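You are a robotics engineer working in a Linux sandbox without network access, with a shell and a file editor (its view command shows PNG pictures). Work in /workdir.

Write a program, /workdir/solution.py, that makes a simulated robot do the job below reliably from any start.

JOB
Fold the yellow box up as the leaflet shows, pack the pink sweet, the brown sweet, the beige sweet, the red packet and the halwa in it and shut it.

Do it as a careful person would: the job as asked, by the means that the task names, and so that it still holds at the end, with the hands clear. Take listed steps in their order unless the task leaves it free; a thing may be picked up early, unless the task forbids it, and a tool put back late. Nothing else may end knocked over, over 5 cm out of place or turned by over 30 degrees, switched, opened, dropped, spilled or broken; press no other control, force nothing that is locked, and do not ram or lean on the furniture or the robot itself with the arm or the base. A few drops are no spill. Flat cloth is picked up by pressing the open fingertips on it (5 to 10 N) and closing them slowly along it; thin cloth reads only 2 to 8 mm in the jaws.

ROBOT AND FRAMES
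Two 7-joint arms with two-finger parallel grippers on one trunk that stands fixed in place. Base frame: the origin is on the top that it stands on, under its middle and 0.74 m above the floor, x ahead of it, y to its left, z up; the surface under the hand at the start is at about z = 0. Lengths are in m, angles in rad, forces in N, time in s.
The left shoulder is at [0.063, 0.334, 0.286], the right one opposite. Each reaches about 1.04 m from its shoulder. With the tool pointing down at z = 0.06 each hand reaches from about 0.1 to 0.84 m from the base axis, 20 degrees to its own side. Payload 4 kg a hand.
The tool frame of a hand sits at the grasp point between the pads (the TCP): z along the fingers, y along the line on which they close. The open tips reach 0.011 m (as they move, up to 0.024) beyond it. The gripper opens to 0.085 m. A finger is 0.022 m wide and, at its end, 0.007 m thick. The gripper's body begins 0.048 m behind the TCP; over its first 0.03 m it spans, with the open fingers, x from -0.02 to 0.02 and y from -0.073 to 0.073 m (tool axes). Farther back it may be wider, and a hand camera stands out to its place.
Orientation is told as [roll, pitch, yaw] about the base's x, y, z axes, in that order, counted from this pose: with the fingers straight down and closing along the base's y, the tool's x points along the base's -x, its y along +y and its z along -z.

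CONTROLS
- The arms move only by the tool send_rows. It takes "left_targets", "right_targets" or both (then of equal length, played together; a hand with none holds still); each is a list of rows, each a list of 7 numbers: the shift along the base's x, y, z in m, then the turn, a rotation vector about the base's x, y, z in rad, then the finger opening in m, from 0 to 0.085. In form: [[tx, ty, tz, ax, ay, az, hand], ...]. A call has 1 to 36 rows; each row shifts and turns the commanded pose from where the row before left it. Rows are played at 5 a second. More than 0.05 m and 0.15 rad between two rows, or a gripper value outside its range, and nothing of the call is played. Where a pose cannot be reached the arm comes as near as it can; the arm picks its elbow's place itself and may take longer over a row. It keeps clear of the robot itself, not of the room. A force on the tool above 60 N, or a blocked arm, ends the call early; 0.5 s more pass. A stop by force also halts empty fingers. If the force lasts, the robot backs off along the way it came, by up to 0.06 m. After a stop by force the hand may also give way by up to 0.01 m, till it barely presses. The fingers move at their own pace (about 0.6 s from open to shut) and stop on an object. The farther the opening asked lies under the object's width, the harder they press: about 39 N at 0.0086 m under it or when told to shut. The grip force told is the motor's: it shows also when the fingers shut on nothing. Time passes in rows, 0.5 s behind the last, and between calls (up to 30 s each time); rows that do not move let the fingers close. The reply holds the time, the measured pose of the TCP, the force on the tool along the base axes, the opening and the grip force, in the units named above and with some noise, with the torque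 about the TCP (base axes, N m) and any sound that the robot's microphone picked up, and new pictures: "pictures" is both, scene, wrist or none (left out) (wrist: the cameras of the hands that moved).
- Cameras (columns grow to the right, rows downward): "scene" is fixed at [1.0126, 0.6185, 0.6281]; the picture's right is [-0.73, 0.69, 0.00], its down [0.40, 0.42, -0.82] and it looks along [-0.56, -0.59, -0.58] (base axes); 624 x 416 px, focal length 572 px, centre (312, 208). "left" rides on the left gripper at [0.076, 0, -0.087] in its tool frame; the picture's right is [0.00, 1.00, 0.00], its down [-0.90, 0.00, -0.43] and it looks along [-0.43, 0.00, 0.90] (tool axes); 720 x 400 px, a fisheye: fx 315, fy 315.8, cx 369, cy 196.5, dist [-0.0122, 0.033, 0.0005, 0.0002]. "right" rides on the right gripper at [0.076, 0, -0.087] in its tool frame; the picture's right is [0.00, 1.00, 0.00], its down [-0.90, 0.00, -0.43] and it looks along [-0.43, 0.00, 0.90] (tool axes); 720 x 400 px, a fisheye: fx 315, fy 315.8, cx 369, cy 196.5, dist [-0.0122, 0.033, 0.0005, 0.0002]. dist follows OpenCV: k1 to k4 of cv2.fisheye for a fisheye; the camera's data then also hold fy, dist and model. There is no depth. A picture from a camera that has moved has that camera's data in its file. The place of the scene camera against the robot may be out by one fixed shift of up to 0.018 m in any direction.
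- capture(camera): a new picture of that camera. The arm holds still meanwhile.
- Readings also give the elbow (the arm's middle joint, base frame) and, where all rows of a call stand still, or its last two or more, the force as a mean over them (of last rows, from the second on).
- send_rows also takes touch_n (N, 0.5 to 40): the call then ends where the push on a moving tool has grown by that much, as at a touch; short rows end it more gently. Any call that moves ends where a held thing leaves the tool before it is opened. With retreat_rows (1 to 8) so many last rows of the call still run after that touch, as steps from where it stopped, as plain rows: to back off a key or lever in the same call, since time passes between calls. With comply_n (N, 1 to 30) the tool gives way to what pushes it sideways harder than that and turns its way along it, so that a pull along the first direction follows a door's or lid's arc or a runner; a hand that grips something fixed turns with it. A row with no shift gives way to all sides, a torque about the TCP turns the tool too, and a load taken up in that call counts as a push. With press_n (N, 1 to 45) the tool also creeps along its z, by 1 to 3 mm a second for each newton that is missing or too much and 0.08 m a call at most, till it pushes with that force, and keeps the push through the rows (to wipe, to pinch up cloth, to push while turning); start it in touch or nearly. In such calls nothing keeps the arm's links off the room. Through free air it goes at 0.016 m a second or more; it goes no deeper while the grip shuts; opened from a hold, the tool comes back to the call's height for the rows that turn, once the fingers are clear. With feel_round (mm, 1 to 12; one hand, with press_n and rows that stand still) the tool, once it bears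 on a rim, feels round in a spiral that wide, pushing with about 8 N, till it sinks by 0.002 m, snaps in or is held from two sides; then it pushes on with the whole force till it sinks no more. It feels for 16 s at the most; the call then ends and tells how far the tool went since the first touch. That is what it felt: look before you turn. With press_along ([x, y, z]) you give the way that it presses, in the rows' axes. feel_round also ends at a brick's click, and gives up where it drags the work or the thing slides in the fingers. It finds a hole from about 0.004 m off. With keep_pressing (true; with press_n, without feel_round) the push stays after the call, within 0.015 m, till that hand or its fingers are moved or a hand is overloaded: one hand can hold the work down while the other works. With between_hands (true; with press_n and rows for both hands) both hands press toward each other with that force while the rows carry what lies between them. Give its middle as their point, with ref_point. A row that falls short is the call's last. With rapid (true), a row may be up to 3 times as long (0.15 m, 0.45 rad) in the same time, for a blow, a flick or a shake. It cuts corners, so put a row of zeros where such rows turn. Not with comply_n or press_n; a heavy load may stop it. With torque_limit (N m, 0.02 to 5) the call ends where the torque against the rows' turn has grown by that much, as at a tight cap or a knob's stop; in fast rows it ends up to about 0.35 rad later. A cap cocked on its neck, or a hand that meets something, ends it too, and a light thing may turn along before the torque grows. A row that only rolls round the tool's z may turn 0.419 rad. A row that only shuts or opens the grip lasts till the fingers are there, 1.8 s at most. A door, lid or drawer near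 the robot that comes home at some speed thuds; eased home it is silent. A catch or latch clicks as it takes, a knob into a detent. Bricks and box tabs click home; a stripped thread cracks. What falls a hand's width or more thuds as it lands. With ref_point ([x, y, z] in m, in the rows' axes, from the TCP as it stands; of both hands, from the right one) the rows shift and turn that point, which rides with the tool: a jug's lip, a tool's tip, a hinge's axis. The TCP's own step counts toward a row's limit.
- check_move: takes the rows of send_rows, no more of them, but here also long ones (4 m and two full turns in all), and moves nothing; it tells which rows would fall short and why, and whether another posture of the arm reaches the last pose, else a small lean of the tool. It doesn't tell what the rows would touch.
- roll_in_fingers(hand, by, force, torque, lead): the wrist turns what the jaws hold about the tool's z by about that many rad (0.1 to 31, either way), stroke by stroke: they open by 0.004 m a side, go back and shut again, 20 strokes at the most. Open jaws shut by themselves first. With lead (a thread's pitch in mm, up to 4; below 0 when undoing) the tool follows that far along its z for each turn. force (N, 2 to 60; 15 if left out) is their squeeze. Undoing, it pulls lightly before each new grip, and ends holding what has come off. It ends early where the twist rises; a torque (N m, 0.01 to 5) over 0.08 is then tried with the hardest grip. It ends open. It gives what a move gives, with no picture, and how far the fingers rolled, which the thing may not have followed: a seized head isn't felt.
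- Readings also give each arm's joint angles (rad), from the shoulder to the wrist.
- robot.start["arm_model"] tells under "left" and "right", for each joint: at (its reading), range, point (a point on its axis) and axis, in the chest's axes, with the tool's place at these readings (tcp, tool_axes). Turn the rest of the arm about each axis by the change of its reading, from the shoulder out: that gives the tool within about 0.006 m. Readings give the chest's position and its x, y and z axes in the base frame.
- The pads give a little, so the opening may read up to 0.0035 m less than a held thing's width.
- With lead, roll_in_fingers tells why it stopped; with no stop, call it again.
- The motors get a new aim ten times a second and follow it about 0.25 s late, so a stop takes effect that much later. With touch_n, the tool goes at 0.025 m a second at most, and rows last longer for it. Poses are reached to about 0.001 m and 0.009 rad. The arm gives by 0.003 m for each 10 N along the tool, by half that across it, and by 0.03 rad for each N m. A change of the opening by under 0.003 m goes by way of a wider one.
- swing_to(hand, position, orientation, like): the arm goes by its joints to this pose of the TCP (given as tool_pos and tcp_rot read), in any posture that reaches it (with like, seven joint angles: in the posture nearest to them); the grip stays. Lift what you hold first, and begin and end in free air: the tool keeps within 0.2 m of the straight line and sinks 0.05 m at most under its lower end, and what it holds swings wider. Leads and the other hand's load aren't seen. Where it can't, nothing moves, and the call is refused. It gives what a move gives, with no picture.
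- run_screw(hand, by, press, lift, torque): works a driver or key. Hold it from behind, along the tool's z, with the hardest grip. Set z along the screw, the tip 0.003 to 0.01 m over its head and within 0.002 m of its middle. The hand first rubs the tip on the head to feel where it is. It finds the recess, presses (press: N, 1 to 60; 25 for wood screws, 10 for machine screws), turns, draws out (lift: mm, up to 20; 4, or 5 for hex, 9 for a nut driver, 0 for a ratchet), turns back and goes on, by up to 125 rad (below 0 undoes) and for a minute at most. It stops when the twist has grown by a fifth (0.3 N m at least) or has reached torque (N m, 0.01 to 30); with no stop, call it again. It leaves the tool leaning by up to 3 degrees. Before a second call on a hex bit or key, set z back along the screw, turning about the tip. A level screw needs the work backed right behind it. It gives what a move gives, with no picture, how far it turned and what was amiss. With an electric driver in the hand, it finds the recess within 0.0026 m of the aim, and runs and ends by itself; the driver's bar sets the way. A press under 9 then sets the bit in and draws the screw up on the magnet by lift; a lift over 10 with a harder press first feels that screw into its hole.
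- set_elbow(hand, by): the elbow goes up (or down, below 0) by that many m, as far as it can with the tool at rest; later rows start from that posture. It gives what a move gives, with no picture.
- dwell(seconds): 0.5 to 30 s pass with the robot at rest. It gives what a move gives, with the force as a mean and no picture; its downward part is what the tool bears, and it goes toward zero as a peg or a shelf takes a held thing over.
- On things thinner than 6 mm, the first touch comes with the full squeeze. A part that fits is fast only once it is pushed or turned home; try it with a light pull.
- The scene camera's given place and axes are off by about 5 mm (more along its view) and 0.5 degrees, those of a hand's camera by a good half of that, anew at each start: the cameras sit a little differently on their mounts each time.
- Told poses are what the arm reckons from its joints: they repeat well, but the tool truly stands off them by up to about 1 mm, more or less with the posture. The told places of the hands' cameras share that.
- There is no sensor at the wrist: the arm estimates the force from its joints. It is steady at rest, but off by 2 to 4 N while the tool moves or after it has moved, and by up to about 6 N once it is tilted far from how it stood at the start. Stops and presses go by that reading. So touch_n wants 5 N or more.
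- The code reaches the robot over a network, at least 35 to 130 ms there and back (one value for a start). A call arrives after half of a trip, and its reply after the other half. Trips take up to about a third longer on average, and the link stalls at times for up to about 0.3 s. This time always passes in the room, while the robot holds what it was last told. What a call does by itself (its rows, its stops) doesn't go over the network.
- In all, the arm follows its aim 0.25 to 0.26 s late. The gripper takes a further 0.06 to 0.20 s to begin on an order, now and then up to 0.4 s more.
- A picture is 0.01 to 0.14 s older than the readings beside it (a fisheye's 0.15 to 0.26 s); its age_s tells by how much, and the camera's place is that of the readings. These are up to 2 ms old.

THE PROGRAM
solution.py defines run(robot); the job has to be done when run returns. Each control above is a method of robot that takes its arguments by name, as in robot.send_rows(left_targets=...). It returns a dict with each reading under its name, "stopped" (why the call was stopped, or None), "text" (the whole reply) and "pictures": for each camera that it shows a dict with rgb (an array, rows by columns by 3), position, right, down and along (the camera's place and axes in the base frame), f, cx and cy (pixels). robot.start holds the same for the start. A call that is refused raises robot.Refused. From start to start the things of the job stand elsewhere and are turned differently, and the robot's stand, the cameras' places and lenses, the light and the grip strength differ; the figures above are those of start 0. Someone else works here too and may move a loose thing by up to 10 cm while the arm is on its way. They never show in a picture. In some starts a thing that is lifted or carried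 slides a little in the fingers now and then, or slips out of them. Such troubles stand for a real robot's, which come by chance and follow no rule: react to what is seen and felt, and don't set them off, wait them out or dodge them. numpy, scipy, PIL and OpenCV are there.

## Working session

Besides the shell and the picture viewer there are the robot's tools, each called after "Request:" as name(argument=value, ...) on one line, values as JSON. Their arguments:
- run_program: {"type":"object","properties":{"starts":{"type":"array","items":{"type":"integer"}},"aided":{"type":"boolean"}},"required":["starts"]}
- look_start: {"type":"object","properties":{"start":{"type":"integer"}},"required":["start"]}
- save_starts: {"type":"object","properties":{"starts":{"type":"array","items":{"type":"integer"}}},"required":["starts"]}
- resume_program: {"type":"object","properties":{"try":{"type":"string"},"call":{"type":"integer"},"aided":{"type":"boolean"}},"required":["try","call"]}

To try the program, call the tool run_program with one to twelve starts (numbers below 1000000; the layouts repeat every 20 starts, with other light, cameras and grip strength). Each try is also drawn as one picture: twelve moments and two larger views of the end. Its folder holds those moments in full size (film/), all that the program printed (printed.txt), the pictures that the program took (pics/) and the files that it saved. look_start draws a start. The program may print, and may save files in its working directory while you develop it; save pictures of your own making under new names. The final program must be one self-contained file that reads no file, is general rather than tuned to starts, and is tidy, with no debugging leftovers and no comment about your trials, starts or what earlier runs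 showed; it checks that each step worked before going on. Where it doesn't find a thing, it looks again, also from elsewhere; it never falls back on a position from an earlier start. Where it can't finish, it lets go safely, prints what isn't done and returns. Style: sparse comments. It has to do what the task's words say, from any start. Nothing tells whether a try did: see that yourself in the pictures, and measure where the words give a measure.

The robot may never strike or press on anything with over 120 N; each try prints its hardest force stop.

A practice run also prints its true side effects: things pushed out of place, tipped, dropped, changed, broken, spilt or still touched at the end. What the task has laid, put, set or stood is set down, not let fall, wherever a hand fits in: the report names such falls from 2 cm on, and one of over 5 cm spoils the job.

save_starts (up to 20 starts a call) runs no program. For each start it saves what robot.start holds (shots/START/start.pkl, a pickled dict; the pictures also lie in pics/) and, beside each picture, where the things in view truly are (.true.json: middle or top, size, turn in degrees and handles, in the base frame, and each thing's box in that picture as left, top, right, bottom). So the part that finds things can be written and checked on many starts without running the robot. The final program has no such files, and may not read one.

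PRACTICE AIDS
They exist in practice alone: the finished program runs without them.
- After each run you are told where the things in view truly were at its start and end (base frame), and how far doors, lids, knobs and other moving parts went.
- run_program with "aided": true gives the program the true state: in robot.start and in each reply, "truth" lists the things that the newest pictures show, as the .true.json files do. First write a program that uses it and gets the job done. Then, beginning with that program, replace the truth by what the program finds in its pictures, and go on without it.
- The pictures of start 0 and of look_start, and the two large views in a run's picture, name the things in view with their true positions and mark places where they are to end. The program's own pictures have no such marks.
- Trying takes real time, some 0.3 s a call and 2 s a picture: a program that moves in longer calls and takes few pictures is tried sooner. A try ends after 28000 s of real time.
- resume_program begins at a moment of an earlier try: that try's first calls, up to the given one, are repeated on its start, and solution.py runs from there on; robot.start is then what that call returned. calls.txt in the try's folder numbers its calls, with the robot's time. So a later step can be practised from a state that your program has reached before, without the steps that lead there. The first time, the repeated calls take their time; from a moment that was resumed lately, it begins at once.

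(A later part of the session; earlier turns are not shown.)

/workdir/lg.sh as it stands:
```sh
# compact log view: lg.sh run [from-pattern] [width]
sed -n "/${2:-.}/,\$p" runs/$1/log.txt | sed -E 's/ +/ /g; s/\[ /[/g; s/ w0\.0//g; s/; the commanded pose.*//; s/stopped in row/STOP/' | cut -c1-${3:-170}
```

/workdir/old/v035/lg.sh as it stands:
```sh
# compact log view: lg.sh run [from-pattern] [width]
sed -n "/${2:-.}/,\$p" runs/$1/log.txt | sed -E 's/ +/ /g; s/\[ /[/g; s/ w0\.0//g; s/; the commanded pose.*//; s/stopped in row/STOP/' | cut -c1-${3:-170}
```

Request:
run_program(starts=[21,22,25,26,27,28,29,34,37,39], aided=true)

```text
start 21: the program ran to its end; ended at 198 s after 108 calls; force stops 0; side effects: none; picture: runs/035_start21/film.png
truly, at the start (base frame, m): yellow box middle [0.553, -0.084, 0.002], turned -152.0 degrees; sweet middle [0.465, 0.377, 0.014], turned 179.0 degrees; yellow box inside top [0.554, -0.086, 0.003], turned -152.0 degrees; sweet middle [0.37, 0.378, 0.014], turned 179.0 degrees; sweet middle [0.275, 0.38, 0.013], turned 179.0 degrees; red packet middle [0.324, 0.461, 0.014], turned 179.0 degrees; halwa middle [0.424, 0.459, 0.015], turned 89.0 degrees; sweet box leaflet middle [0.265, -0.082, 0.133], turned 97.0 degrees; sweet tray middle [0.373, 0.42, 0.005], turned 89.0 degrees; yellow box right front ear middle [0.396, -0.046, 0.002], turned to -0.0 degrees (shut 90.0, open 0.0); yellow box inner wall middle [0.479, 0.057, 0.002], turned to -0.0 degrees (shut 90.0, open 0.0); yellow box wall top middle [0.491, 0.033, 0.002], turned to -0.0 degrees (shut 90.0, open 0.0); yellow box front wall middle [0.504, 0.009, 0.002], turned to -0.0 degrees (shut 90.0, open 0.0); yellow box right side middle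 [0.446, -0.141, 0.002], turned to 0.0 degrees (shut 90.0, open 0.0); yellow box left front ear middle [0.61, 0.067, 0.002], turned to -0.0 degrees (shut 90.0, open 0.0); yellow box right back ear middle [0.496, -0.234, 0.002], turned to 0.0 degrees (shut 90.0, open 0.0)
truly, at the end (base frame, m): yellow box middle [0.58, -0.151, 0.002], turned -180.0 degrees; sweet middle [0.634, -0.185, 0.013], turned -89.0 degrees; yellow box inside top [0.58, -0.153, 0.003], turned -180.0 degrees; sweet middle [0.582, -0.188, 0.013], turned -90.0 degrees; sweet middle [0.525, -0.183, 0.012], turned -90.0 degrees; red packet middle [0.618, -0.122, 0.013], turned 1.0 degrees; halwa middle [0.539, -0.112, 0.014], turned 141.0 degrees; yellow box front wall middle [0.58, -0.046, 0.002], turned to 0.0 degrees (shut 90.0, open 0.0); yellow box right side middle [0.46, -0.152, 0.002], turned to 0.3 degrees (shut 90.0, open 0.0); yellow box wall top middle [0.58, -0.018, 0.002], turned to 0.9 degrees (shut 90.0, open 0.0); yellow box right front ear middle [0.46, -0.044, 0.002], turned to 0.1 degrees (shut 90.0, open 0.0); yellow box inner wall middle [0.58, 0.009, 0.002], turned to -0.0 degrees (shut 90.0, open 0.0); yellow box back wall middle [0.581, -0.257, 0.002], turned to 0.0 degrees (shut 90.0, open 0.0); yellow box lid flap middle [0.581, -0.454, 0.002], turned to 0.0 degrees (shut 90.0, open 0.0); yellow box right back ear middle [0.46, -0.257, 0.002], turned to 0.1 degrees (shut 90.0, open 0.0); yellow box left side middle [0.701, -0.151, 0.002], turned to 0.3 degrees (shut 90.0, open 0.0)
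truly, parts that move: yellow box right front ear turns from 90 (shut) to 0 (open) degrees: -0 at the start, -0 to 0.1 on the way, 0.1 at the end; yellow box inner wall turns from 90 (shut) to 0 (open) degrees: -0 at the start, -0 to -0 on the way, -0 at the end; yellow box wall top turns from 90 (shut) to 0 (open) degrees: -0 at the start, -0 to 0.9 on the way, 0.9 at the end; yellow box front wall turns from 90 (shut) to 0 (open) degrees: -0 at the start, -0 to -0 on the way, 0 at the end; yellow box right side turns from 90 (shut) to 0 (open) degrees: 0 at the start, 0 to 0.3 on the way, 0.3 at the end; yellow box left front ear turns from 90 (shut) to 0 (open) degrees: -0 at the start, -0 to 0.1 on the way, 0.1 at the end; yellow box right back ear turns from 90 (shut) to 0 (open) degrees: 0 at the start, 0 to 0.1 on the way, 0.1 at the end; yellow box back wall turns from 90 (shut) to 0 (open) degrees: -0 at the start, -0.1 to -0 on the way, 0 at the end

start 22: the program ran to its end; ended at 219 s after 122 calls; force stops 0; side effects: none; picture: runs/035_start22/film.png
truly, at the start (base frame, m): yellow box middle [0.575, 0.099, 0.002], turned -36.0 degrees; sweet middle [0.558, 0.49, 0.014], turned 180.0 degrees; yellow box inside top [0.576, 0.101, 0.003], turned -36.0 degrees; sweet middle [0.463, 0.49, 0.014], turned 180.0 degrees; sweet middle [0.368, 0.49, 0.013], turned 180.0 degrees; red packet middle [0.416, 0.572, 0.014], turned 180.0 degrees; halwa middle [0.516, 0.572, 0.015], turned 90.0 degrees; sweet box leaflet middle [0.268, 0.014, 0.133], turned 75.0 degrees; sweet tray middle [0.466, 0.532, 0.005], turned 90.0 degrees; yellow box left front ear middle [0.414, 0.084, 0.002], turned to -0.0 degrees (shut 90.0, open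 0.0); yellow box inner wall middle [0.48, -0.03, 0.002], turned to -0.0 degrees (shut 90.0, open 0.0); yellow box wall top middle [0.496, -0.008, 0.002], turned to -0.0 degrees (shut 90.0, open 0.0); yellow box front wall middle [0.512, 0.014, 0.002], turned to -0.0 degrees (shut 90.0, open 0.0); yellow box left back ear middle [0.54, 0.256, 0.002], turned to 0.0 degrees (shut 90.0, open 0.0); yellow box left side middle [0.477, 0.171, 0.002], turned to 0.0 degrees (shut 90.0, open 0.0); yellow box left lid wing middle [0.609, 0.334, 0.002], turned to 0.0 degrees (shut 90.0, open 0.0)
truly, at the end (base frame, m): yellow box middle [0.575, -0.151, 0.002], turned -178.0 degrees; sweet middle [0.633, -0.178, 0.013], turned -87.0 degrees; yellow box inside top [0.575, -0.153, 0.003], turned -178.0 degrees; sweet middle [0.577, -0.183, 0.013], turned -88.0 degrees; sweet middle [0.521, -0.186, 0.012], turned -88.0 degrees; red packet middle [0.612, -0.119, 0.013], turned -177.0 degrees; halwa middle [0.533, -0.118, 0.014], turned 134.0 degrees; yellow box front wall middle [0.571, -0.045, 0.002], turned to 0.0 degrees (shut 90.0, open 0.0); yellow box right side middle [0.454, -0.155, 0.002], turned to 0.2 degrees (shut 90.0, open 0.0); yellow box wall top middle [0.57, -0.018, 0.002], turned to 1.2 degrees (shut 90.0, open 0.0); yellow box right front ear middle [0.451, -0.048, 0.002], turned to 0.3 degrees (shut 90.0, open 0.0); yellow box inner wall middle [0.569, 0.009, 0.002], turned to 0.0 degrees (shut 90.0, open 0.0); yellow box back wall middle [0.579, -0.257, 0.002], turned to 0.0 degrees (shut 90.0, open 0.0); yellow box lid flap middle [0.586, -0.453, 0.002], turned to 0.0 degrees (shut 90.0, open 0.0); yellow box right back ear middle [0.458, -0.26, 0.002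], turned to 0.8 degrees (shut 90.0, open 0.0); yellow box left side middle [0.696, -0.147, 0.002], turned to 0.2 degrees (shut 90.0, open 0.0)
truly, parts that move: yellow box left front ear turns from 90 (shut) to 0 (open) degrees: -0 at the start, -0 to 0.4 on the way, 0.4 at the end; yellow box inner wall turns from 90 (shut) to 0 (open) degrees: -0 at the start, -0 to -0 on the way, 0 at the end; yellow box wall top turns from 90 (shut) to 0 (open) degrees: -0 at the start, -0 to 1.2 on the way, 1.2 at the end; yellow box front wall turns from 90 (shut) to 0 (open) degrees: -0 at the start, -0 to 0.2 on the way, 0 at the end; yellow box left back ear turns from 90 (shut) to 0 (open) degrees: 0 at the start, 0 to 1.1 on the way, 0.9 at the end; yellow box left side turns from 90 (shut) to 0 (open) degrees: 0 at the start, 0 to 0.4 on the way, 0.2 at the end; yellow box left lid wing turns from 90 (shut) to 0 (open) degrees: 0 at the start, 0 to 0.2 on the way, 0.2 at the end; yellow box right front ear turns from 90 (shut) to 0 (open) degrees: -0 at the start, -0 to 0.3 on the way, 0.3 at the end

start 25: the program ran to its end; ended at 152 s after 88 calls; force stops 0; side effects: none; picture: runs/035_start25/film.png
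truly, at the start (base frame, m): yellow box middle [0.546, -0.129, 0.002], turned 171.0 degrees; sweet middle [0.453, 0.347, 0.014], turned -25.0 degrees; yellow box inside top [0.545, -0.13, 0.003], turned 171.0 degrees; sweet middle [0.539, 0.307, 0.014], turned -25.0 degrees; sweet middle [0.626, 0.268, 0.013], turned -25.0 degrees; red packet middle [0.548, 0.213, 0.014], turned -25.0 degrees; halwa middle [0.457, 0.255, 0.015], turned -115.0 degrees; yellow box right front ear middle [0.444, -0.003, 0.002], turned to -0.0 degrees (shut 90.0, open 0.0); sweet box leaflet middle [0.285, -0.135, 0.133], turned 87.0 degrees; yellow box right side middle [0.427, -0.109, 0.002], turned to 0.0 degrees (shut 90.0, open 0.0); yellow box front wall middle [0.563, -0.024, 0.002], turned to -0.0 degrees (shut 90.0, open 0.0); yellow box wall top middle [0.567, 0.003, 0.002], turned to -0.0 degrees (shut 90.0, open 0.0); yellow box inner wall middle [0.571, 0.029, 0.002], turned to 0.0 degrees (shut 90.0, open 0.0); yellow box right back ear middle [0.41, -0.213, 0.002], turned to 0.0 degrees (shut 90.0, open 0.0); yellow box back wall middle [0.528, -0.233, 0.002], turned to -0.0 degrees (shut 90.0, open 0.0); yellow box left front ear middle [0.682, -0.042, 0.002], turned to -0.0 degrees (shut 90.0, open 0.0)
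truly, at the end (base frame, m): yellow box middle [0.58, -0.149, 0.002], turned 178.0 degrees; sweet middle [0.636, -0.18, 0.013], turned 89.0 degrees; yellow box inside top [0.58, -0.151, 0.003], turned 178.0 degrees; sweet middle [0.581, -0.18, 0.013], turned 88.0 degrees; sweet middle [0.524, -0.176, 0.012], turned 89.0 degrees; red packet middle [0.618, -0.121, 0.022], turned -1.0 degrees; halwa middle [0.54, -0.11, 0.014], turned -36.0 degrees; yellow box front wall middle [0.583, -0.043, 0.002], turned to 0.0 degrees (shut 90.0, open 0.0); yellow box right side middle [0.459, -0.145, 0.002], turned to 0.1 degrees (shut 90.0, open 0.0); yellow box wall top middle [0.584, -0.016, 0.002], turned to 1.3 degrees (shut 90.0, open 0.0); yellow box right front ear middle [0.462, -0.038, 0.002], turned to 0.1 degrees (shut 90.0, open 0.0); yellow box inner wall middle [0.584, 0.011, 0.002], turned to -0.0 degrees (shut 90.0, open 0.0); yellow box back wall middle [0.577, -0.255, 0.002], turned to 0.0 degrees (shut 90.0, open 0.0); yellow box lid flap middle [0.571, -0.451, 0.002], turned to 0.0 degrees (shut 90.0, open 0.0); yellow box right back ear middle [0.456, -0.251, 0.002], turned to 0.1 degrees (shut 90.0, open 0.0); yellow box left side middle [0.7, -0.152, 0.002], turned to 0.2 degrees (shut 90.0, open 0.0)
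truly, parts that move: yellow box right front ear turns from 90 (shut) to 0 (open) degrees: -0 at the start, -0 to 0.1 on the way, 0.1 at the end; yellow box right side turns from 90 (shut) to 0 (open) degrees: 0 at the start, 0 to 0.1 on the way, 0.1 at the end; yellow box front wall turns from 90 (shut) to 0 (open) degrees: -0 at the start, -0 to -0 on the way, 0 at the end; yellow box wall top turns from 90 (shut) to 0 (open) degrees: -0 at the start, -0 to 1.3 on the way, 1.3 at the end; yellow box inner wall turns from 90 (shut) to 0 (open) degrees: 0 at the start, 0 to 0 on the way, -0 at the end; yellow box right back ear turns from 90 (shut) to 0 (open) degrees: 0 at the start, 0 to 0.1 on the way, 0.1 at the end; yellow box back wall turns from 90 (shut) to 0 (open) degrees: -0 at the start, -0 to -0 on the way, 0 at the end; yellow box left front ear turns from 90 (shut) to 0 (open) degrees: -0 at the start, -0 to 0.1 on the way, 0.1 at the end

start 26: the program ran to its end; ended at 163 s after 88 calls; force stops 0; side effects: none; picture: runs/035_start26/film.png
truly, at the start (base frame, m): yellow box middle [0.54, -0.09, 0.002], turned -170.0 degrees; sweet middle [0.55, 0.163, 0.014], turned 104.0 degrees; yellow box inside top [0.54, -0.091, 0.003], turned -170.0 degrees; sweet middle [0.527, 0.255, 0.014], turned 104.0 degrees; sweet middle [0.503, 0.347, 0.013], turned 104.0 degrees; red packet middle [0.594, 0.321, 0.014], turned 104.0 degrees; halwa middle [0.619, 0.224, 0.015], turned 14.0 degrees; yellow box right side middle [0.421, -0.11, 0.002], turned to 0.0 degrees (shut 90.0, open 0.0); yellow box right front ear middle [0.403, -0.004, 0.002], turned to -0.0 degrees (shut 90.0, open 0.0); yellow box front wall middle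 [0.522, 0.015, 0.002], turned to -0.0 degrees (shut 90.0, open 0.0); sweet tray middle [0.568, 0.263, 0.005], turned 14.0 degrees; yellow box wall top middle [0.518, 0.042, 0.002], turned to -0.0 degrees (shut 90.0, open 0.0); yellow box inner wall middle [0.513, 0.068, 0.002], turned to -0.0 degrees (shut 90.0, open 0.0); yellow box right back ear middle [0.439, -0.214, 0.002], turned to 0.0 degrees (shut 90.0, open 0.0); sweet box leaflet middle [0.235, -0.19, 0.133], turned 92.0 degrees; yellow box back wall middle [0.558, -0.194, 0.002], turned to -0.0 degrees (shut 90.0, open 0.0)
truly, at the end (base frame, m): yellow box middle [0.576, -0.142, 0.002], turned -179.0 degrees; sweet middle [0.633, -0.171, 0.013], turned -88.0 degrees; yellow box inside top [0.576, -0.144, 0.003], turned -179.0 degrees; sweet middle [0.578, -0.17, 0.013], turned -88.0 degrees; sweet middle [0.522, -0.172, 0.012], turned 91.0 degrees; red packet middle [0.614, -0.11, 0.013], turned 179.0 degrees; halwa middle [0.536, -0.105, 0.014], turned 97.0 degrees; yellow box front wall middle [0.574, -0.036, 0.002], turned to 0.1 degrees (shut 90.0, open 0.0); yellow box right side middle [0.455, -0.144, 0.002], turned to 0.3 degrees (shut 90.0, open 0.0); yellow box wall top middle [0.574, -0.009, 0.002], turned to 0.8 degrees (shut 90.0, open 0.0); yellow box right front ear middle [0.454, -0.036, 0.002], turned to 0.1 degrees (shut 90.0, open 0.0); yellow box inner wall middle [0.574, 0.018, 0.002], turned to -0.0 degrees (shut 90.0, open 0.0); yellow box back wall middle [0.577, -0.248, 0.002], turned to 0.0 degrees (shut 90.0, open 0.0); yellow box lid flap middle [0.58, -0.444, 0.002], turned to 0.0 degrees (shut 90.0, open 0.0); yellow box right back ear middle [0.457, -0.249, 0.002],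 turned to 0.0 degrees (shut 90.0, open 0.0); yellow box left side middle [0.697, -0.14, 0.002], turned to 0.1 degrees (shut 90.0, open 0.0)
truly, parts that move: yellow box right side turns from 90 (shut) to 0 (open) degrees: 0 at the start, 0 to 0.3 on the way, 0.3 at the end; yellow box right front ear turns from 90 (shut) to 0 (open) degrees: -0 at the start, -0 to 0.1 on the way, 0.1 at the end; yellow box front wall turns from 90 (shut) to 0 (open) degrees: -0 at the start, -0 to 0.1 on the way, 0.1 at the end; yellow box wall top turns from 90 (shut) to 0 (open) degrees: -0 at the start, -0 to 0.8 on the way, 0.8 at the end; yellow box inner wall turns from 90 (shut) to 0 (open) degrees: -0 at the start, -0 to -0 on the way, -0 at the end; yellow box right back ear turns from 90 (shut) to 0 (open) degrees: 0 at the start, 0 to 0 on the way, 0 at the end; yellow box back wall turns from 90 (shut) to 0 (open) degrees: -0 at the start, -0 to -0 on the way, 0 at the end; yellow box lid turns from 90 (shut) to 0 (open) degrees: 0 at the start, 0 to 0 on the way, -0 at the end

start 27: the program ran to its end; ended at 154 s after 100 calls; force stops 0; side effects: none; picture: runs/035_start27/film.png
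truly, at the start (base frame, m): yellow box middle [0.607, -0.142, 0.002], turned -172.0 degrees; sweet middle [0.489, 0.341, 0.014], turned -10.0 degrees; yellow box inside top [0.607, -0.144, 0.003], turned -172.0 degrees; sweet middle [0.582, 0.325, 0.014], turned -10.0 degrees; sweet middle [0.676, 0.308, 0.013], turned -10.0 degrees; red packet middle [0.614, 0.236, 0.014], turned -10.0 degrees; halwa middle [0.516, 0.253, 0.015], turned -100.0 degrees; sweet tray middle [0.572, 0.284, 0.005], turned -100.0 degrees; sweet box leaflet middle [0.27, -0.172, 0.133], turned 101.0 degrees; yellow box right front ear middle [0.473, -0.052, 0.002], turned to -0.0 degrees (shut 90.0, open 0.0); yellow box right side middle [0.487, -0.158, 0.002], turned to 0.0 degrees (shut 90.0, open 0.0); yellow box front wall middle [0.593, -0.037, 0.002], turned to -0.0 degrees (shut 90.0, open 0.0); yellow box wall top middle [0.589, -0.01, 0.002], turned to -0.0 degrees (shut 90.0, open 0.0); yellow box inner wall middle [0.586, 0.016, 0.002], turned to -0.0 degrees (shut 90.0, open 0.0); yellow box right back ear middle [0.501, -0.262, 0.002], turned to 0.0 degrees (shut 90.0, open 0.0); yellow box back wall middle [0.621, -0.247, 0.002], turned to -0.0 degrees (shut 90.0, open 0.0)
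truly, at the end (base frame, m): yellow box middle [0.588, -0.153, 0.002], turned -178.0 degrees; sweet middle [0.65, -0.179, 0.013], turned 92.0 degrees; yellow box inside top [0.588, -0.155, 0.003], turned -178.0 degrees; sweet middle [0.594, -0.183, 0.013], turned 91.0 degrees; sweet middle [0.537, -0.186, 0.012], turned 92.0 degrees; red packet middle [0.629, -0.121, 0.022], turned 2.0 degrees; halwa middle [0.547, -0.12, 0.014], turned -19.0 degrees; yellow box front wall middle [0.585, -0.048, 0.002], turned to 0.0 degrees (shut 90.0, open 0.0); yellow box right side middle [0.468, -0.157, 0.002], turned to 0.1 degrees (shut 90.0, open 0.0); yellow box wall top middle [0.584, -0.02, 0.002], turned to 0.7 degrees (shut 90.0, open 0.0); yellow box right front ear middle [0.464, -0.05, 0.002], turned to 0.0 degrees (shut 90.0, open 0.0); yellow box inner wall middle [0.583, 0.007, 0.002], turned to -0.0 degrees (shut 90.0, open 0.0); yellow box back wall middle [0.592, -0.259, 0.002], turned to 0.0 degrees (shut 90.0, open 0.0); yellow box lid flap middle [0.598, -0.455, 0.002], turned to 0.0 degrees (shut 90.0, open 0.0); yellow box right back ear middle [0.471, -0.262, 0.002], turned to 0.0 degrees (shut 90.0, open 0.0); yellow box left side middle [0.709, -0.149, 0.002], turned to 0.1 degrees (shut 90.0, open 0.0)
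truly, parts that move: yellow box right front ear turns from 90 (shut) to 0 (open) degrees: -0 at the start, -0 to -0 on the way, 0 at the end; yellow box right side turns from 90 (shut) to 0 (open) degrees: 0 at the start, 0 to 0.1 on the way, 0.1 at the end; yellow box front wall turns from 90 (shut) to 0 (open) degrees: -0 at the start, -0.1 to -0 on the way, 0 at the end; yellow box wall top turns from 90 (shut) to 0 (open) degrees: -0 at the start, -0 to 0.7 on the way, 0.7 at the end; yellow box inner wall turns from 90 (shut) to 0 (open) degrees: -0 at the start, -0 to -0 on the way, -0 at the end; yellow box right back ear turns from 90 (shut) to 0 (open) degrees: 0 at the start, 0 to 0 on the way, 0 at the end; yellow box back wall turns from 90 (shut) to 0 (open) degrees: -0 at the start, -0 to -0 on the way, 0 at the end; yellow box right lid wing turns from 90 (shut) to 0 (open) degrees: 0 at the start, 0 to 0.1 on the way, 0.1 at the end

start 28: the program ran to its end; ended at 163 s after 123 calls; force stops 0; side effects: none; picture: runs/035_start28/film.png
truly, at the start (base frame, m): yellow box middle [0.551, 0.004, 0.002], turned -151.0 degrees; sweet middle [0.476, 0.461, 0.014], turned -76.0 degrees; yellow box inside top [0.552, 0.003, 0.003], turned -151.0 degrees; sweet middle [0.498, 0.368, 0.014], turned -76.0 degrees; sweet middle [0.52, 0.276, 0.013], turned -76.0 degrees; red packet middle [0.429, 0.303, 0.014], turned -76.0 degrees; halwa middle [0.406, 0.401, 0.015], turned -166.0 degrees; sweet box leaflet middle [0.259, -0.05, 0.133], turned 97.0 degrees; yellow box right front ear middle [0.393, 0.041, 0.002], turned to -0.0 degrees (shut 90.0, open 0.0); yellow box right side middle [0.445, -0.054, 0.002], turned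 to 0.0 degrees (shut 90.0, open 0.0); sweet tray middle [0.456, 0.361, 0.005], turned -166.0 degrees; yellow box front wall middle [0.5, 0.097, 0.002], turned to -0.0 degrees (shut 90.0, open 0.0); yellow box wall top middle [0.487, 0.121, 0.002], turned to -0.0 degrees (shut 90.0, open 0.0); yellow box inner wall middle [0.474, 0.145, 0.002], turned to -0.0 degrees (shut 90.0, open 0.0); yellow box right back ear middle [0.496, -0.146, 0.002], turned to 0.0 degrees (shut 90.0, open 0.0); yellow box back wall middle [0.601, -0.089, 0.002], turned to -0.0 degrees (shut 90.0, open 0.0)
truly, at the end (base frame, m): yellow box middle [0.579, -0.143, 0.002], turned -179.0 degrees; sweet middle [0.632, -0.157, 0.033], turned -89.0 degrees; yellow box inside top [0.579, -0.144, 0.003], turned -179.0 degrees; sweet middle [0.633, -0.153, 0.013], turned -89.0 degrees; sweet middle [0.52, 0.276, 0.013], turned -76.0 degrees; red packet middle [0.429, 0.303, 0.014], turned -76.0 degrees; halwa middle [0.406, 0.401, 0.015], turned -166.0 degrees; sweet box leaflet middle [0.182, -0.025, 0.133], turned 79.0 degrees; yellow box lid flap middle [0.586, -0.445, 0.002], turned to 0.8 degrees (shut 90.0, open 0.0); yellow box lid middle [0.584, -0.349, 0.002], turned to -0.0 degrees (shut 90.0, open 0.0); yellow box right side middle [0.459, -0.145, 0.002], turned to 0.3 degrees (shut 90.0, open 0.0); yellow box right lid wing middle [0.473, -0.354, 0.002], turned to 1.2 degrees (shut 90.0, open 0.0); yellow box right back ear middle [0.461, -0.25, 0.002], turned to 0.1 degrees (shut 90.0, open 0.0); yellow box left lid wing middle [0.694, -0.35, 0.002], turned to 0.5 degrees (shut 90.0, open 0.0); yellow box right front ear middle [0.457, -0.038, 0.002], turned to 0.4 degrees (shut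 90.0, open 0.0); yellow box back wall middle [0.582, -0.248, 0.002], turned to 0.0 degrees (shut 90.0, open 0.0)
truly, parts that move: yellow box right front ear turns from 90 (shut) to 0 (open) degrees: -0 at the start, -0 to 0.4 on the way, 0.4 at the end; yellow box right side turns from 90 (shut) to 0 (open) degrees: 0 at the start, 0 to 0.3 on the way, 0.3 at the end; yellow box front wall turns from 90 (shut) to 0 (open) degrees: -0 at the start, -0 to 0.1 on the way, 0.1 at the end; yellow box wall top turns from 90 (shut) to 0 (open) degrees: -0 at the start, -0 to 1 on the way, 1 at the end; yellow box inner wall turns from 90 (shut) to 0 (open) degrees: -0 at the start, -0 to -0 on the way, 0 at the end; yellow box right back ear turns from 90 (shut) to 0 (open) degrees: 0 at the start, 0 to 0.1 on the way, 0.1 at the end; yellow box back wall turns from 90 (shut) to 0 (open) degrees: -0 at the start, -0.1 to -0 on the way, 0 at the end; yellow box right lid wing turns from 90 (shut) to 0 (open) degrees: 0 at the start, 0 to 1.2 on the way, 1.2 at the end

start 29: the program ran to its end; ended at 198 s after 117 calls; force stops 0; side effects: none; picture: runs/035_start29/film.png
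truly, at the start (base frame, m): yellow box middle [0.543, -0.017, 0.002], turned -147.0 degrees; sweet middle [0.426, 0.342, 0.014], turned 73.0 degrees; yellow box inside top [0.544, -0.018, 0.003], turned -147.0 degrees; sweet middle [0.453, 0.432, 0.014], turned 73.0 degrees; sweet middle [0.481, 0.523, 0.013], turned 73.0 degrees; red packet middle [0.546, 0.453, 0.014], turned 73.0 degrees; halwa middle [0.516, 0.358, 0.015], turned -17.0 degrees; sweet box leaflet middle [0.221, 0.001, 0.133], turned 84.0 degrees; yellow box right front ear middle [0.383, 0.006, 0.002], turned to -0.0 degrees (shut 90.0, open 0.0); yellow box inner wall middle [0.455, 0.117, 0.002], turned to -0.0 degrees (shut 90.0, open 0.0); yellow box wall top middle [0.47, 0.094, 0.002], turned to -0.0 degrees (shut 90.0, open 0.0); yellow box front wall middle [0.485, 0.071, 0.002], turned to -0.0 degrees (shut 90.0, open 0.0); sweet tray middle [0.493, 0.417, 0.005], turned -17.0 degrees; yellow box right side middle [0.442, -0.083, 0.002], turned to -0.0 degrees (shut 90.0, open 0.0); yellow box left front ear middle [0.584, 0.139, 0.002], turned to -0.0 degrees (shut 90.0, open 0.0); yellow box right back ear middle [0.5, -0.171, 0.002], turned to 0.0 degrees (shut 90.0, open 0.0)
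truly, at the end (base frame, m): yellow box middle [0.578, -0.148, 0.002], turned -180.0 degrees; sweet middle [0.638, -0.178, 0.013], turned 91.0 degrees; yellow box inside top [0.578, -0.15, 0.003], turned -180.0 degrees; sweet middle [0.584, -0.18, 0.013], turned 90.0 degrees; sweet middle [0.525, -0.18, 0.012], turned 91.0 degrees; red packet middle [0.614, -0.116, 0.013], turned -179.0 degrees; halwa middle [0.535, -0.113, 0.014], turned 53.0 degrees; yellow box front wall middle [0.577, -0.042, 0.002], turned to 0.0 degrees (shut 90.0, open 0.0); yellow box right side middle [0.457, -0.149, 0.002], turned to 0.3 degrees (shut 90.0, open 0.0); yellow box right front ear middle [0.457, -0.042, 0.002], turned to 0.2 degrees (shut 90.0, open 0.0); yellow box wall top middle [0.577, -0.015, 0.002], turned to 0.9 degrees (shut 90.0, open 0.0); yellow box inner wall middle [0.577, 0.012, 0.002], turned to -0.0 degrees (shut 90.0, open 0.0); yellow box back wall middle [0.579, -0.254, 0.002], turned to 0.0 degrees (shut 90.0, open 0.0); yellow box lid flap middle [0.58, -0.45, 0.002], turned to 0.7 degrees (shut 90.0, open 0.0); yellow box right back ear middle [0.458, -0.254, 0.002], turned to 0.1 degrees (shut 90.0, open 0.0); yellow box left side middle [0.699, -0.147, 0.002], turned to 0.2 degrees (shut 90.0, open 0.0)
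truly, parts that move: yellow box right front ear turns from 90 (shut) to 0 (open) degrees: -0 at the start, -0 to 0.2 on the way, 0.2 at the end; yellow box inner wall turns from 90 (shut) to 0 (open) degrees: -0 at the start, -0 to -0 on the way, -0 at the end; yellow box wall top turns from 90 (shut) to 0 (open) degrees: -0 at the start, -0 to 0.9 on the way, 0.9 at the end; yellow box front wall turns from 90 (shut) to 0 (open) degrees: -0 at the start, -0 to 0.1 on the way, 0 at the end; yellow box right side turns from 90 (shut) to 0 (open) degrees: -0 at the start, -0 to 0.3 on the way, 0.3 at the end; yellow box left front ear turns from 90 (shut) to 0 (open) degrees: -0 at the start, -0 to 0.1 on the way, 0.1 at the end; yellow box right back ear turns from 90 (shut) to 0 (open) degrees: 0 at the start, 0 to 0.1 on the way, 0.1 at the end; yellow box right lid wing turns from 90 (shut) to 0 (open) degrees: 0 at the start, 0 to 0.7 on the way, 0.7 at the end

start 34: the program ran to its end; ended at 162 s after 92 calls; force stops 0; side effects: none; picture: runs/035_start34/film.png
truly, at the start (base frame, m): yellow box middle [0.546, 0.046, 0.002], turned 168.0 degrees; sweet middle [0.539, 0.415, 0.014], turned 173.0 degrees; yellow box inside top [0.545, 0.045, 0.003], turned 168.0 degrees; sweet middle [0.445, 0.428, 0.014], turned 173.0 degrees; sweet middle [0.351, 0.44, 0.013], turned 173.0 degrees; red packet middle [0.409, 0.515, 0.014], turned 173.0 degrees; halwa middle [0.508, 0.502, 0.015], turned 83.0 degrees; sweet box leaflet middle [0.196, -0.029, 0.133], turned 80.0 degrees; yellow box right back ear middle [0.406, -0.032, 0.002], turned to 0.0 degrees (shut 90.0, open 0.0); yellow box right side middle [0.427, 0.071, 0.002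], turned to 0.0 degrees (shut 90.0, open 0.0); sweet tray middle [0.453, 0.469, 0.005], turned 83.0 degrees; yellow box right lid wing middle [0.395, -0.136, 0.002], turned to 0.0 degrees (shut 90.0, open 0.0); yellow box back wall middle [0.524, -0.057, 0.002], turned to -0.0 degrees (shut 90.0, open 0.0); yellow box right front ear middle [0.449, 0.176, 0.002], turned to -0.0 degrees (shut 90.0, open 0.0); yellow box lid middle [0.504, -0.155, 0.002], turned to 0.0 degrees (shut 90.0, open 0.0); yellow box front wall middle [0.567, 0.15, 0.002], turned to -0.0 degrees (shut 90.0, open 0.0)
truly, at the end (base frame, m): yellow box middle [0.578, -0.146, 0.002], turned 179.0 degrees; sweet middle [0.635, -0.177, 0.013], turned -90.0 degrees; yellow box inside top [0.578, -0.147, 0.003], turned 179.0 degrees; sweet middle [0.582, -0.175, 0.013], turned -90.0 degrees; sweet middle [0.525, -0.177, 0.012], turned -91.0 degrees; red packet middle [0.618, -0.115, 0.013], turned 179.0 degrees; halwa middle [0.538, -0.113, 0.014], turned 128.0 degrees; yellow box front wall middle [0.58, -0.04, 0.002], turned to 0.0 degrees (shut 90.0, open 0.0); yellow box right side middle [0.458, -0.143, 0.002], turned to 0.2 degrees (shut 90.0, open 0.0); yellow box wall top middle [0.581, -0.013, 0.002], turned to 1.0 degrees (shut 90.0, open 0.0); yellow box right front ear middle [0.46, -0.036, 0.002], turned to 0.2 degrees (shut 90.0, open 0.0); yellow box inner wall middle [0.581, 0.014, 0.002], turned to -0.0 degrees (shut 90.0, open 0.0); yellow box back wall middle [0.576, -0.251, 0.002], turned to 0.0 degrees (shut 90.0, open 0.0); yellow box lid flap middle [0.572, -0.448, 0.002], turned to 0.8 degrees (shut 90.0, open 0.0); yellow box right back ear middle [0.456, -0.248, 0.002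], turned to 0.0 degrees (shut 90.0, open 0.0); yellow box left side middle [0.699, -0.148, 0.002], turned to 0.4 degrees (shut 90.0, open 0.0)
truly, parts that move: yellow box right back ear turns from 90 (shut) to 0 (open) degrees: 0 at the start, 0 to 0 on the way, 0 at the end; yellow box right side turns from 90 (shut) to 0 (open) degrees: 0 at the start, 0 to 0.2 on the way, 0.2 at the end; yellow box right lid wing turns from 90 (shut) to 0 (open) degrees: 0 at the start, 0 to 0.6 on the way, 0.6 at the end; yellow box back wall turns from 90 (shut) to 0 (open) degrees: -0 at the start, -0.1 to -0 on the way, 0 at the end; yellow box right front ear turns from 90 (shut) to 0 (open) degrees: -0 at the start, -0 to 0.2 on the way, 0.2 at the end; yellow box lid turns from 90 (shut) to 0 (open) degrees: 0 at the start, 0 to 0.1 on the way, -0 at the end; yellow box front wall turns from 90 (shut) to 0 (open) degrees: -0 at the start, -0 to -0 on the way, 0 at the end; yellow box lid flap turns from 90 (shut) to 0 (open) degrees: 0 at the start, 0 to 0.8 on the way, 0.8 at the end

start 37: the program ran to its end; ended at 196 s after 136 calls; force stops 0; side effects: none; picture: runs/035_start37/film.png
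truly, at the start (base frame, m): yellow box middle [0.597, -0.001, 0.002], turned 173.0 degrees; sweet middle [0.47, 0.512, 0.014], turned -27.0 degrees; yellow box inside top [0.597, -0.003, 0.003], turned 173.0 degrees; sweet middle [0.555, 0.469, 0.014], turned -27.0 degrees; sweet middle [0.64, 0.426, 0.013], turned -27.0 degrees; red packet middle [0.56, 0.375, 0.014], turned -27.0 degrees; halwa middle [0.471, 0.419, 0.015], turned -117.0 degrees; sweet box leaflet middle [0.263, 0.019, 0.133], turned 86.0 degrees; yellow box right side middle [0.478, 0.014, 0.002], turned to 0.0 degrees (shut 90.0, open 0.0); sweet tray middle [0.533, 0.433, 0.005], turned -117.0 degrees; yellow box right front ear middle [0.491, 0.12, 0.002], turned to -0.0 degrees (shut 90.0, open 0.0); yellow box right back ear middle [0.465, -0.091, 0.002], turned to 0.0 degrees (shut 90.0, open 0.0); yellow box front wall middle [0.61, 0.104, 0.002], turned to -0.0 degrees (shut 90.0, open 0.0); yellow box wall top middle [0.614, 0.131, 0.002], turned to -0.0 degrees (shut 90.0, open 0.0); yellow box right lid wing middle [0.462, -0.195, 0.002], turned to 0.0 degrees (shut 90.0, open 0.0); yellow box back wall middle [0.584, -0.106, 0.002], turned to -0.0 degrees (shut 90.0, open 0.0)
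truly, at the end (base frame, m): yellow box middle [0.579, -0.149, 0.002], turned -180.0 degrees; sweet middle [0.635, -0.178, 0.013], turned 91.0 degrees; yellow box inside top [0.579, -0.15, 0.003], turned -180.0 degrees; sweet middle [0.581, -0.182, 0.013], turned 90.0 degrees; sweet middle [0.525, -0.179, 0.012], turned 90.0 degrees; red packet middle [0.619, -0.118, 0.013], turned 0.0 degrees; halwa middle [0.539, -0.113, 0.014], turned -53.0 degrees; yellow box front wall middle [0.578, -0.043, 0.002], turned to 0.0 degrees (shut 90.0, open 0.0); yellow box right side middle [0.458, -0.15, 0.002], turned to 0.2 degrees (shut 90.0, open 0.0); yellow box wall top middle [0.578, -0.016, 0.002], turned to 0.8 degrees (shut 90.0, open 0.0); yellow box right front ear middle [0.458, -0.042, 0.002], turned to 0.2 degrees (shut 90.0, open 0.0); yellow box inner wall middle [0.578, 0.011, 0.002], turned to -0.0 degrees (shut 90.0, open 0.0); yellow box back wall middle [0.58, -0.254, 0.002], turned to 0.0 degrees (shut 90.0, open 0.0); yellow box lid flap middle [0.581, -0.451, 0.002], turned to 0.0 degrees (shut 90.0, open 0.0); yellow box right back ear middle [0.459, -0.255, 0.002], turned to 0.0 degrees (shut 90.0, open 0.0); yellow box left side middle [0.7, -0.148, 0.002], turned to 0.3 degrees (shut 90.0, open 0.0)
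truly, parts that move: yellow box right side turns from 90 (shut) to 0 (open) degrees: 0 at the start, 0 to 0.2 on the way, 0.2 at the end; yellow box right front ear turns from 90 (shut) to 0 (open) degrees: -0 at the start, -0 to 0.2 on the way, 0.2 at the end; yellow box right back ear turns from 90 (shut) to 0 (open) degrees: 0 at the start, 0 to 0 on the way, 0 at the end; yellow box front wall turns from 90 (shut) to 0 (open) degrees: -0 at the start, -0 to -0 on the way, 0 at the end; yellow box wall top turns from 90 (shut) to 0 (open) degrees: -0 at the start, -0 to 0.8 on the way, 0.8 at the end; yellow box right lid wing turns from 90 (shut) to 0 (open) degrees: 0 at the start, 0 to 0.9 on the way, 0.9 at the end; yellow box back wall turns from 90 (shut) to 0 (open) degrees: -0 at the start, -0.1 to -0 on the way, 0 at the end; yellow box lid turns from 90 (shut) to 0 (open) degrees: 0 at the start, 0 to 0.1 on the way, -0 at the end

start 39: the program ran to its end; ended at 140 s after 89 calls; force stops 0; side effects: none; picture: runs/035_start39/film.png
truly, at the start (base frame, m): yellow box middle [0.608, -0.094, 0.002], turned 174.0 degrees; sweet middle [0.35, 0.197, 0.014], turned 72.0 degrees; yellow box inside top [0.608, -0.095, 0.003], turned 174.0 degrees; sweet middle [0.38, 0.287, 0.014], turned 72.0 degrees; sweet middle [0.41, 0.377, 0.013], turned 72.0 degrees; red packet middle [0.473, 0.306, 0.014], turned 72.0 degrees; halwa middle [0.441, 0.211, 0.015], turned -18.0 degrees; sweet box leaflet middle [0.263, -0.184, 0.133], turned 99.0 degrees; yellow box right front ear middle [0.5, 0.026, 0.002], turned to -0.0 degrees (shut 90.0, open 0.0); yellow box right side middle [0.488, -0.081, 0.002], turned to 0.0 degrees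 (shut 90.0, open 0.0); sweet tray middle [0.419, 0.271, 0.005], turned -18.0 degrees; yellow box right back ear middle [0.477, -0.185, 0.002], turned to 0.0 degrees (shut 90.0, open 0.0); yellow box front wall middle [0.62, 0.012, 0.002], turned to -0.0 degrees (shut 90.0, open 0.0); yellow box wall top middle [0.623, 0.039, 0.002], turned to -0.0 degrees (shut 90.0, open 0.0); yellow box inner wall middle [0.626, 0.065, 0.002], turned to 0.0 degrees (shut 90.0, open 0.0); yellow box back wall middle [0.597, -0.199, 0.002], turned to -0.0 degrees (shut 90.0, open 0.0)
truly, at the end (base frame, m): yellow box middle [0.582, -0.149, 0.002], turned -180.0 degrees; sweet middle [0.638, -0.178, 0.013], turned 90.0 degrees; yellow box inside top [0.582, -0.151, 0.003], turned -180.0 degrees; sweet middle [0.588, -0.178, 0.013], turned 89.0 degrees; sweet middle [0.527, -0.176, 0.012], turned 90.0 degrees; red packet middle [0.621, -0.115, 0.013], turned -180.0 degrees; halwa middle [0.542, -0.114, 0.014], turned 69.0 degrees; yellow box front wall middle [0.581, -0.043, 0.002], turned to 0.0 degrees (shut 90.0, open 0.0); yellow box right side middle [0.461, -0.149, 0.002], turned to 0.0 degrees (shut 90.0, open 0.0); yellow box wall top middle [0.581, -0.016, 0.002], turned to 0.8 degrees (shut 90.0, open 0.0); yellow box right front ear middle [0.461, -0.042, 0.002], turned to 0.1 degrees (shut 90.0, open 0.0); yellow box inner wall middle [0.581, 0.011, 0.002], turned to -0.0 degrees (shut 90.0, open 0.0); yellow box back wall middle [0.582, -0.255, 0.002], turned to 0.0 degrees (shut 90.0, open 0.0); yellow box lid flap middle [0.582, -0.451, 0.002], turned to 0.0 degrees (shut 90.0, open 0.0); yellow box right back ear middle [0.462, -0.255, 0.002], turned to 0.0 degrees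 (shut 90.0, open 0.0); yellow box left side middle [0.702, -0.149, 0.002], turned to 0.3 degrees (shut 90.0, open 0.0)
truly, parts that move: yellow box right front ear turns from 90 (shut) to 0 (open) degrees: -0 at the start, -0 to 0.2 on the way, 0.1 at the end; yellow box right side turns from 90 (shut) to 0 (open) degrees: 0 at the start, 0 to 0 on the way, 0 at the end; yellow box right back ear turns from 90 (shut) to 0 (open) degrees: 0 at the start, 0 to 0 on the way, 0 at the end; yellow box front wall turns from 90 (shut) to 0 (open) degrees: -0 at the start, -0 to -0 on the way, 0 at the end; yellow box wall top turns from 90 (shut) to 0 (open) degrees: -0 at the start, -0 to 0.8 on the way, 0.8 at the end; yellow box inner wall turns from 90 (shut) to 0 (open) degrees: 0 at the start, 0 to 0 on the way, -0 at the end; yellow box back wall turns from 90 (shut) to 0 (open) degrees: -0 at the start, -0 to -0 on the way, 0 at the end; yellow box right lid wing turns from 90 (shut) to 0 (open) degrees: 0 at the start, 0 to 0.3 on the way, 0.3 at the end
```

```bash
cd /workdir; for n in 21 22 25 26 27 28 29 34 37 39; do echo "== $n $(grep real runs/035_start$n/log.txt)"; grep -E 'LOOK|CAL|FAILED|REFUSED' runs/035_start$n/log.txt | sed -E 's/# //' | awk '{printf "%s; ", $0} /CAL/{exit}' | cut -c1-420; echo; done; sh lg.sh 035_start28 CAL 150 | grep -v follow | head -70
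```

```text
== 21 real 479.2738902568817
LOOK1 (553 -84 28) err (3.4 -16.0 -0.8) ; LOOK2 (553 -84 28) err (0.5 -3.5 -0.6) ; LOOK3 (571 -143 4) err (-0.7 -0.6 0.2) ; LOOK4 (580 -151 0) err (-0.5 -0.9 0.2) ; CAL (580 -151 0) err (0.6 -1.9 -0.2) ; 

== 22 real 589.4998557567596
LOOK1 (575 99 144) err (1.4 7.3 -0.7) ; LOOK2 (575 99 144) err (3.2 3.9 -0.3) ; LOOK3 (594 -156 97) err (-1.0 -0.8 0.1) ; LOOK4 (581 -153 63) err (0.8 -0.5 -0.1) ; LOOK5 (568 -146 26) err (-0.2 -0.5 0.1) ; LOOK6 (571 -148 8) err (-0.6 1.1 0.7) ; LOOK7 (575 -151 2) err (-0.8 0.0 0.4) ; CAL (575 -151 2) err (0.5 -0.5 -0.0) ; 

== 25 real 380.2761158943176
LOOK1 (546 -129 -9) err (-8.1 -3.2 -0.1) ; LOOK2 (546 -129 -9) err (-2.3 -1.3 0.6) ; LOOK3 (580 -149 -2) err (-2.4 -2.4 1.3) ; CAL (580 -149 -2) err (-1.3 -1.7 0.2) ; 

== 26 real 390.88457894325256
LOOK1 (540 -90 10) err (-4.7 6.4 -0.8) ; LOOK2 (540 -90 10) err (1.6 -4.5 -0.3) ; LOOK3 (576 -142 1) err (-0.1 -4.4 0.0) ; CAL (576 -142 1) err (-1.6 -2.4 -0.1) ; 

== 27 real 409.77583622932434
LOOK1 (607 -142 8) err (-12.2 -22.8 -0.6) ; LOOK2 (607 -142 8) err (-2.3 0.5 -0.3) ; LOOK3 (588 -153 2) err (-2.0 -0.1 -0.0) ; CAL (588 -153 2) err (0.2 -2.2 -0.5) ; 

== 28 real 436.3545343875885
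LOOK1 (551 4 29) err (-12.5 -3.8 -0.5) ; LOOK2 (551 4 29) err (-0.4 -4.7 -0.9) ; LOOK3 (580 -133 5) err (-0.8 -7.3 -0.4) ; LOOK4 (579 -143 1) err (-0.3 0.7 0.0) ; CAL (579 -143 1) err (-1.4 -0.5 -0.0) ; 

== 29 real 548.8193542957306
LOOK1 (543 -17 33) err (-7.8 -4.6 -0.1) ; LOOK2 LOST (543 -17 33) err (-7.8 -4.6 -0.1) ; LOOK3 (543 -17 33) err (-7.8 -4.6 -0.1) ; LOOK4 LOST (543 -17 33) err (-7.8 -4.6 -0.1) ; LOOK5 (543 -17 33) err (-7.8 -4.5 -0.1) ; LOOK6 (543 -17 33) err (4.4 -2.6 0.2) ; LOOK7 (571 -139 5) err (-2.3 -3.2 1.2) ; LOOK8 LOST (578 -148 0) err (2.0 -2.0 0.0) ; LOOK9 (578 -148 0) err (-9.9 -4.9 0.3) ; LOOK10 (578 -148 0) err (-3.5 -1.

== 34 real 443.57010412216187
LOOK1 (546 46 -12) err (8.1 -3.3 0.9) ; LOOK2 (546 46 -12) err (1.1 0.0 0.2) ; LOOK3 (578 -146 -1) err (0.9 -0.6 -0.5) ; CAL (578 -146 -1) err (-0.3 -1.4 -0.1) ; 

== 37 real 528.9766669273376
LOOK1 (597 -1 -7) err (13.4 -13.7 -0.3) ; LOOK2 (597 -1 -7) err (1.6 -2.5 -0.2) ; LOOK3 (581 -138 -1) err (1.2 -2.0 -0.5) ; LOOK4 (579 -149 0) err (1.1 -0.3 0.5) ; CAL (579 -149 0) err (-0.0 -0.8 0.4) ; 

== 39 real 360.7695837020874
LOOK1 (608 -94 -6) err (9.0 -5.3 -0.1) ; LOOK2 (608 -94 -6) err (-1.1 -0.4 -0.4) ; LOOK3 (582 -149 0) err (-0.7 -0.8 0.0) ; CAL (582 -149 0) err (0.4 -0.0 -0.3) ; 

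# CAL (579 -143 1) err (-1.4 -0.5 -0.0) 
 mounts [-0.2 -0.3 -0. 0.8 0. 1.6] [-0.4 0.1 0.1 -1. 3.1 5.5] [0. 0. 0. 0. 0. 0.]
 35.8 run r[-1 -301 169] e2 F[1 1 0] 
 39.6 travel l[-92 447 269] e2 F[1 -2 2] w85.1 
# spot pink sweet span 0.25 0.62/0.95 at 427 301 err 143.4 -86.3 -1 true (476 461 14 y-76 t0)
# spot brown sweet span 0.25 0.96/0.70 at 498 366 err 1.9 -0.5 -1 true (498 368 14 y-76 t0)
# spot beige sweet span 0.25 0.94/0.70 at 520 274 err 1.9 -0.5 -1 true (520 276 13 y-76 t0)
# spot red packet span 0.25 0.95/0.72 at 429 301 err 1.9 -0.5 -1 true (429 303 14 y-76 t0)
# spot halwa span 0.25 0.91/-0.12 at 406 399 err 0.5 1.9 -1 true (406 401 15 y-166 t0)
 43.5 travel l[-119 627 269] e2 F[0 -1 2] w85.1 
# spot pink sweet span 0.25 0.94/0.61 at 475 459 err 1.7 -1.5 -1 true (476 461 14 y-76 t0)
 46.5 travel l[-95 606 100] e3 F[1 0 1] w62.5 
# spot pink sweet span 0.12 0.94/0.61 at 477 459 err 2.2 0.5 -1 true (476 461 14 y-76 t0)
 47.7 approach l[-91 603 50] e1 F[1 -1 1] w62.5 
# spot pink sweet span 0.04 0.92/0.62 at 478 460 err 1.5 1.7 -1 true (476 461 14 y-76 t0)
 48.7 grasp l[-90 604 34] e1 F[1 -2 2] w62.5 
 50.2 grasp l[-91 604 13] e1 F[-1 0 1] w62.5 
 52.0 grasp l[-90 603 13] e1 F[0 -1 1] w40.0 
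 grip pink sweet 0.04 6.9
 54.7 travel l[-43 389 73] e429 F[1 -4 1] w39.6 r[-2 -302 169] e2 F[0 -4 1] STOP 11 (left hand): the held thing left the tool
 56.0 let_go l[-42 393 100] e4 F[0 0 0] w46.4 
 58.2 travel l[-91 450 270] e5 F[-1 0 1] w85.1 
# spot pink sweet span 0.25 0.93/0.60 at 502 361 err 3.2 1.6 1 true (500 364 34 y-82 t0)
 60.7 travel l[-69 506 99] e1 F[1 0 1] w62.5 
# spot pink sweet span 0.12 0.86/0.54 at 505 351 err 13.6 3.1 1 true (500 364 34 y-82 t0)
 62.0 approach l[-66 495 50] e1 F[0 -1 0] w62.5 
# spot pink sweet span 0.04 0.78/0.46 at 504 347 err 17.4 1.6 1 true (500 364 34 y-82 t0)
# spot pink sweet span 0.008 0.78/0.46 at 504 347 err 17.4 1.6 1 true (500 364 34 y-82 t0)
 63.1 grasp l[-66 491 33] e1 F[0 0 1] w62.5 
 64.7 grasp l[-67 491 12] e1 F[2 -2 2] w62.5 
 65.8 grasp l[-66 490 13] e1 F[0 -1 2] w40.0 
 grip pink sweet 0.04 5.0
 71.3 travel l[54 -32 73] e2 F[1 -1 -2] w40.0 
# LOOK13 (579 -143 1) err (1.0 -1.9 -0.3) 
# spot pink sweet span 0.025 0.55/0.45 at 633 -172 err 17.6 2.7 -6 true (630 -154 92 y-89 t9)
 shift 0
 72.3 put_in l[55 -33 72] e1 F[0 0 -1] w40.0 
 75.8 put_in l[55 -34 13] e3 F[1 -1 3] w40.0 r[-2 -301 169] e1 F[-1 -1 -1] STOP 13 (left hand): the force on the tool changed by as much as was asked
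 78.1 let_go l[54 -34 99] e1 F[1 0 1] w45.5 
 79.4 approach l[54 -32 99] e1 F[1 -1 1] w48.1 
# spot pink sweet span 0.12 0.86/0.71 at 634 -170 err 13.2 2.1 2 true (632 -157 33 y-89 t0)
 84.2 travel l[-73 510 100] e1 F[0 1 0] w61.9 
# spot brown sweet span 0.12 0.75/0.69 at 426 301 err -457.5 -199.0 10 true (633 -153 13 y-89 t0)
# spot brown sweet span 0.008 0.22/0.43 at 508 352 err -507.1 -116.2 4 true (633 -153 13 y-89 t0)
 87.0 travel l[-92 444 269] e1 F[2 -1 1] w85.1 
# spot brown sweet span 0.25 0.71/0.95 at 429 300 err -456.5 -196.1 12 true (633 -153 13 y-89 t0)
 89.5 travel l[-120 625 268] e2 F[-1 -2 1] w85.1 
# spot brown sweet span 0.25 0.75/0.92 at 427 300 err -456.5 -198.1 12 true (633 -153 13 y-89 t0)
 93.4 travel l[-24 284 269] e1 F[-1 -1 2] w85.1 
# spot brown sweet span 0.25 0.69/0.50 at 410 250 err -406.8 -215.9 -50 true (633 -153 13 y-89 t0)
 95.8 travel l[-28 94 269] e0 F[1 0 2] w85.1 
# spot brown sweet span 0.25 0.85/0.65 at 365 -195 err 37.3 -268.7 84 true (633 -153 13 y-89 t0)
 100.5 travel l[-215 -48 100] e0 F[0 0 2] w62.5 
# spot brown sweet span 0.12 0.84/0.59 at 366 -185 err 27.3 -267.5 76 true (633 -153 13 y-89 t0)
 101.8 approach l[-213 -38 51] e2 F[0 -2 3] w62.5 
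# spot brown sweet span 0.04 0.87/0.61 at 364 -181 err 23.3 -269.4 80 true (633 -153 13 y-89 t0)
 102.8 grasp l[-217 -34 34] e1 F[-1 0 3] w62.5 
 104.3 grasp l[-215 -34 13] e1 F[0 -1 4] w62.5 
 105.5 grasp l[-215 -34 12] e0 F[0 0 1] w38.3 
 grip brown sweet 0.0383 0.0
 106.6 grasp l[-215 -34 12] e0 F[0 0 1] w38.3 
 grip brown sweet 0.0383 0.1
 108.3 let_go l[-216 -34 100] e1 F[-1 -2 1] w62.5 
 109.0 approach l[-216 -34 100] e0 F[-1 -2 2] w62.5 
# spot brown sweet span 0.12 0.85/0.60 at 344 -187 err 29.0 -289.5 76 true (633 -153 13 y-89 t0)
 110.5 travel l[-236 -40 100] e0 F[1 0 1] w48.4 
# spot brown sweet span 0.12 0.81/0.56 at 343 -188 err 29.9 -290.6 74 true (633 -153 13 y-89 t0)
 111.8 approach l[-236 -41 50] e1 F[1 0 2] w48.4 
# spot brown sweet span 0.04 0.86/0.59 at 343 -184 err 25.9 -290.5 76 true (633 -153 13 y-89 t0)
 112.8 grasp l[-237 -37 34] e1 F[2 0 1] w48.4 
```

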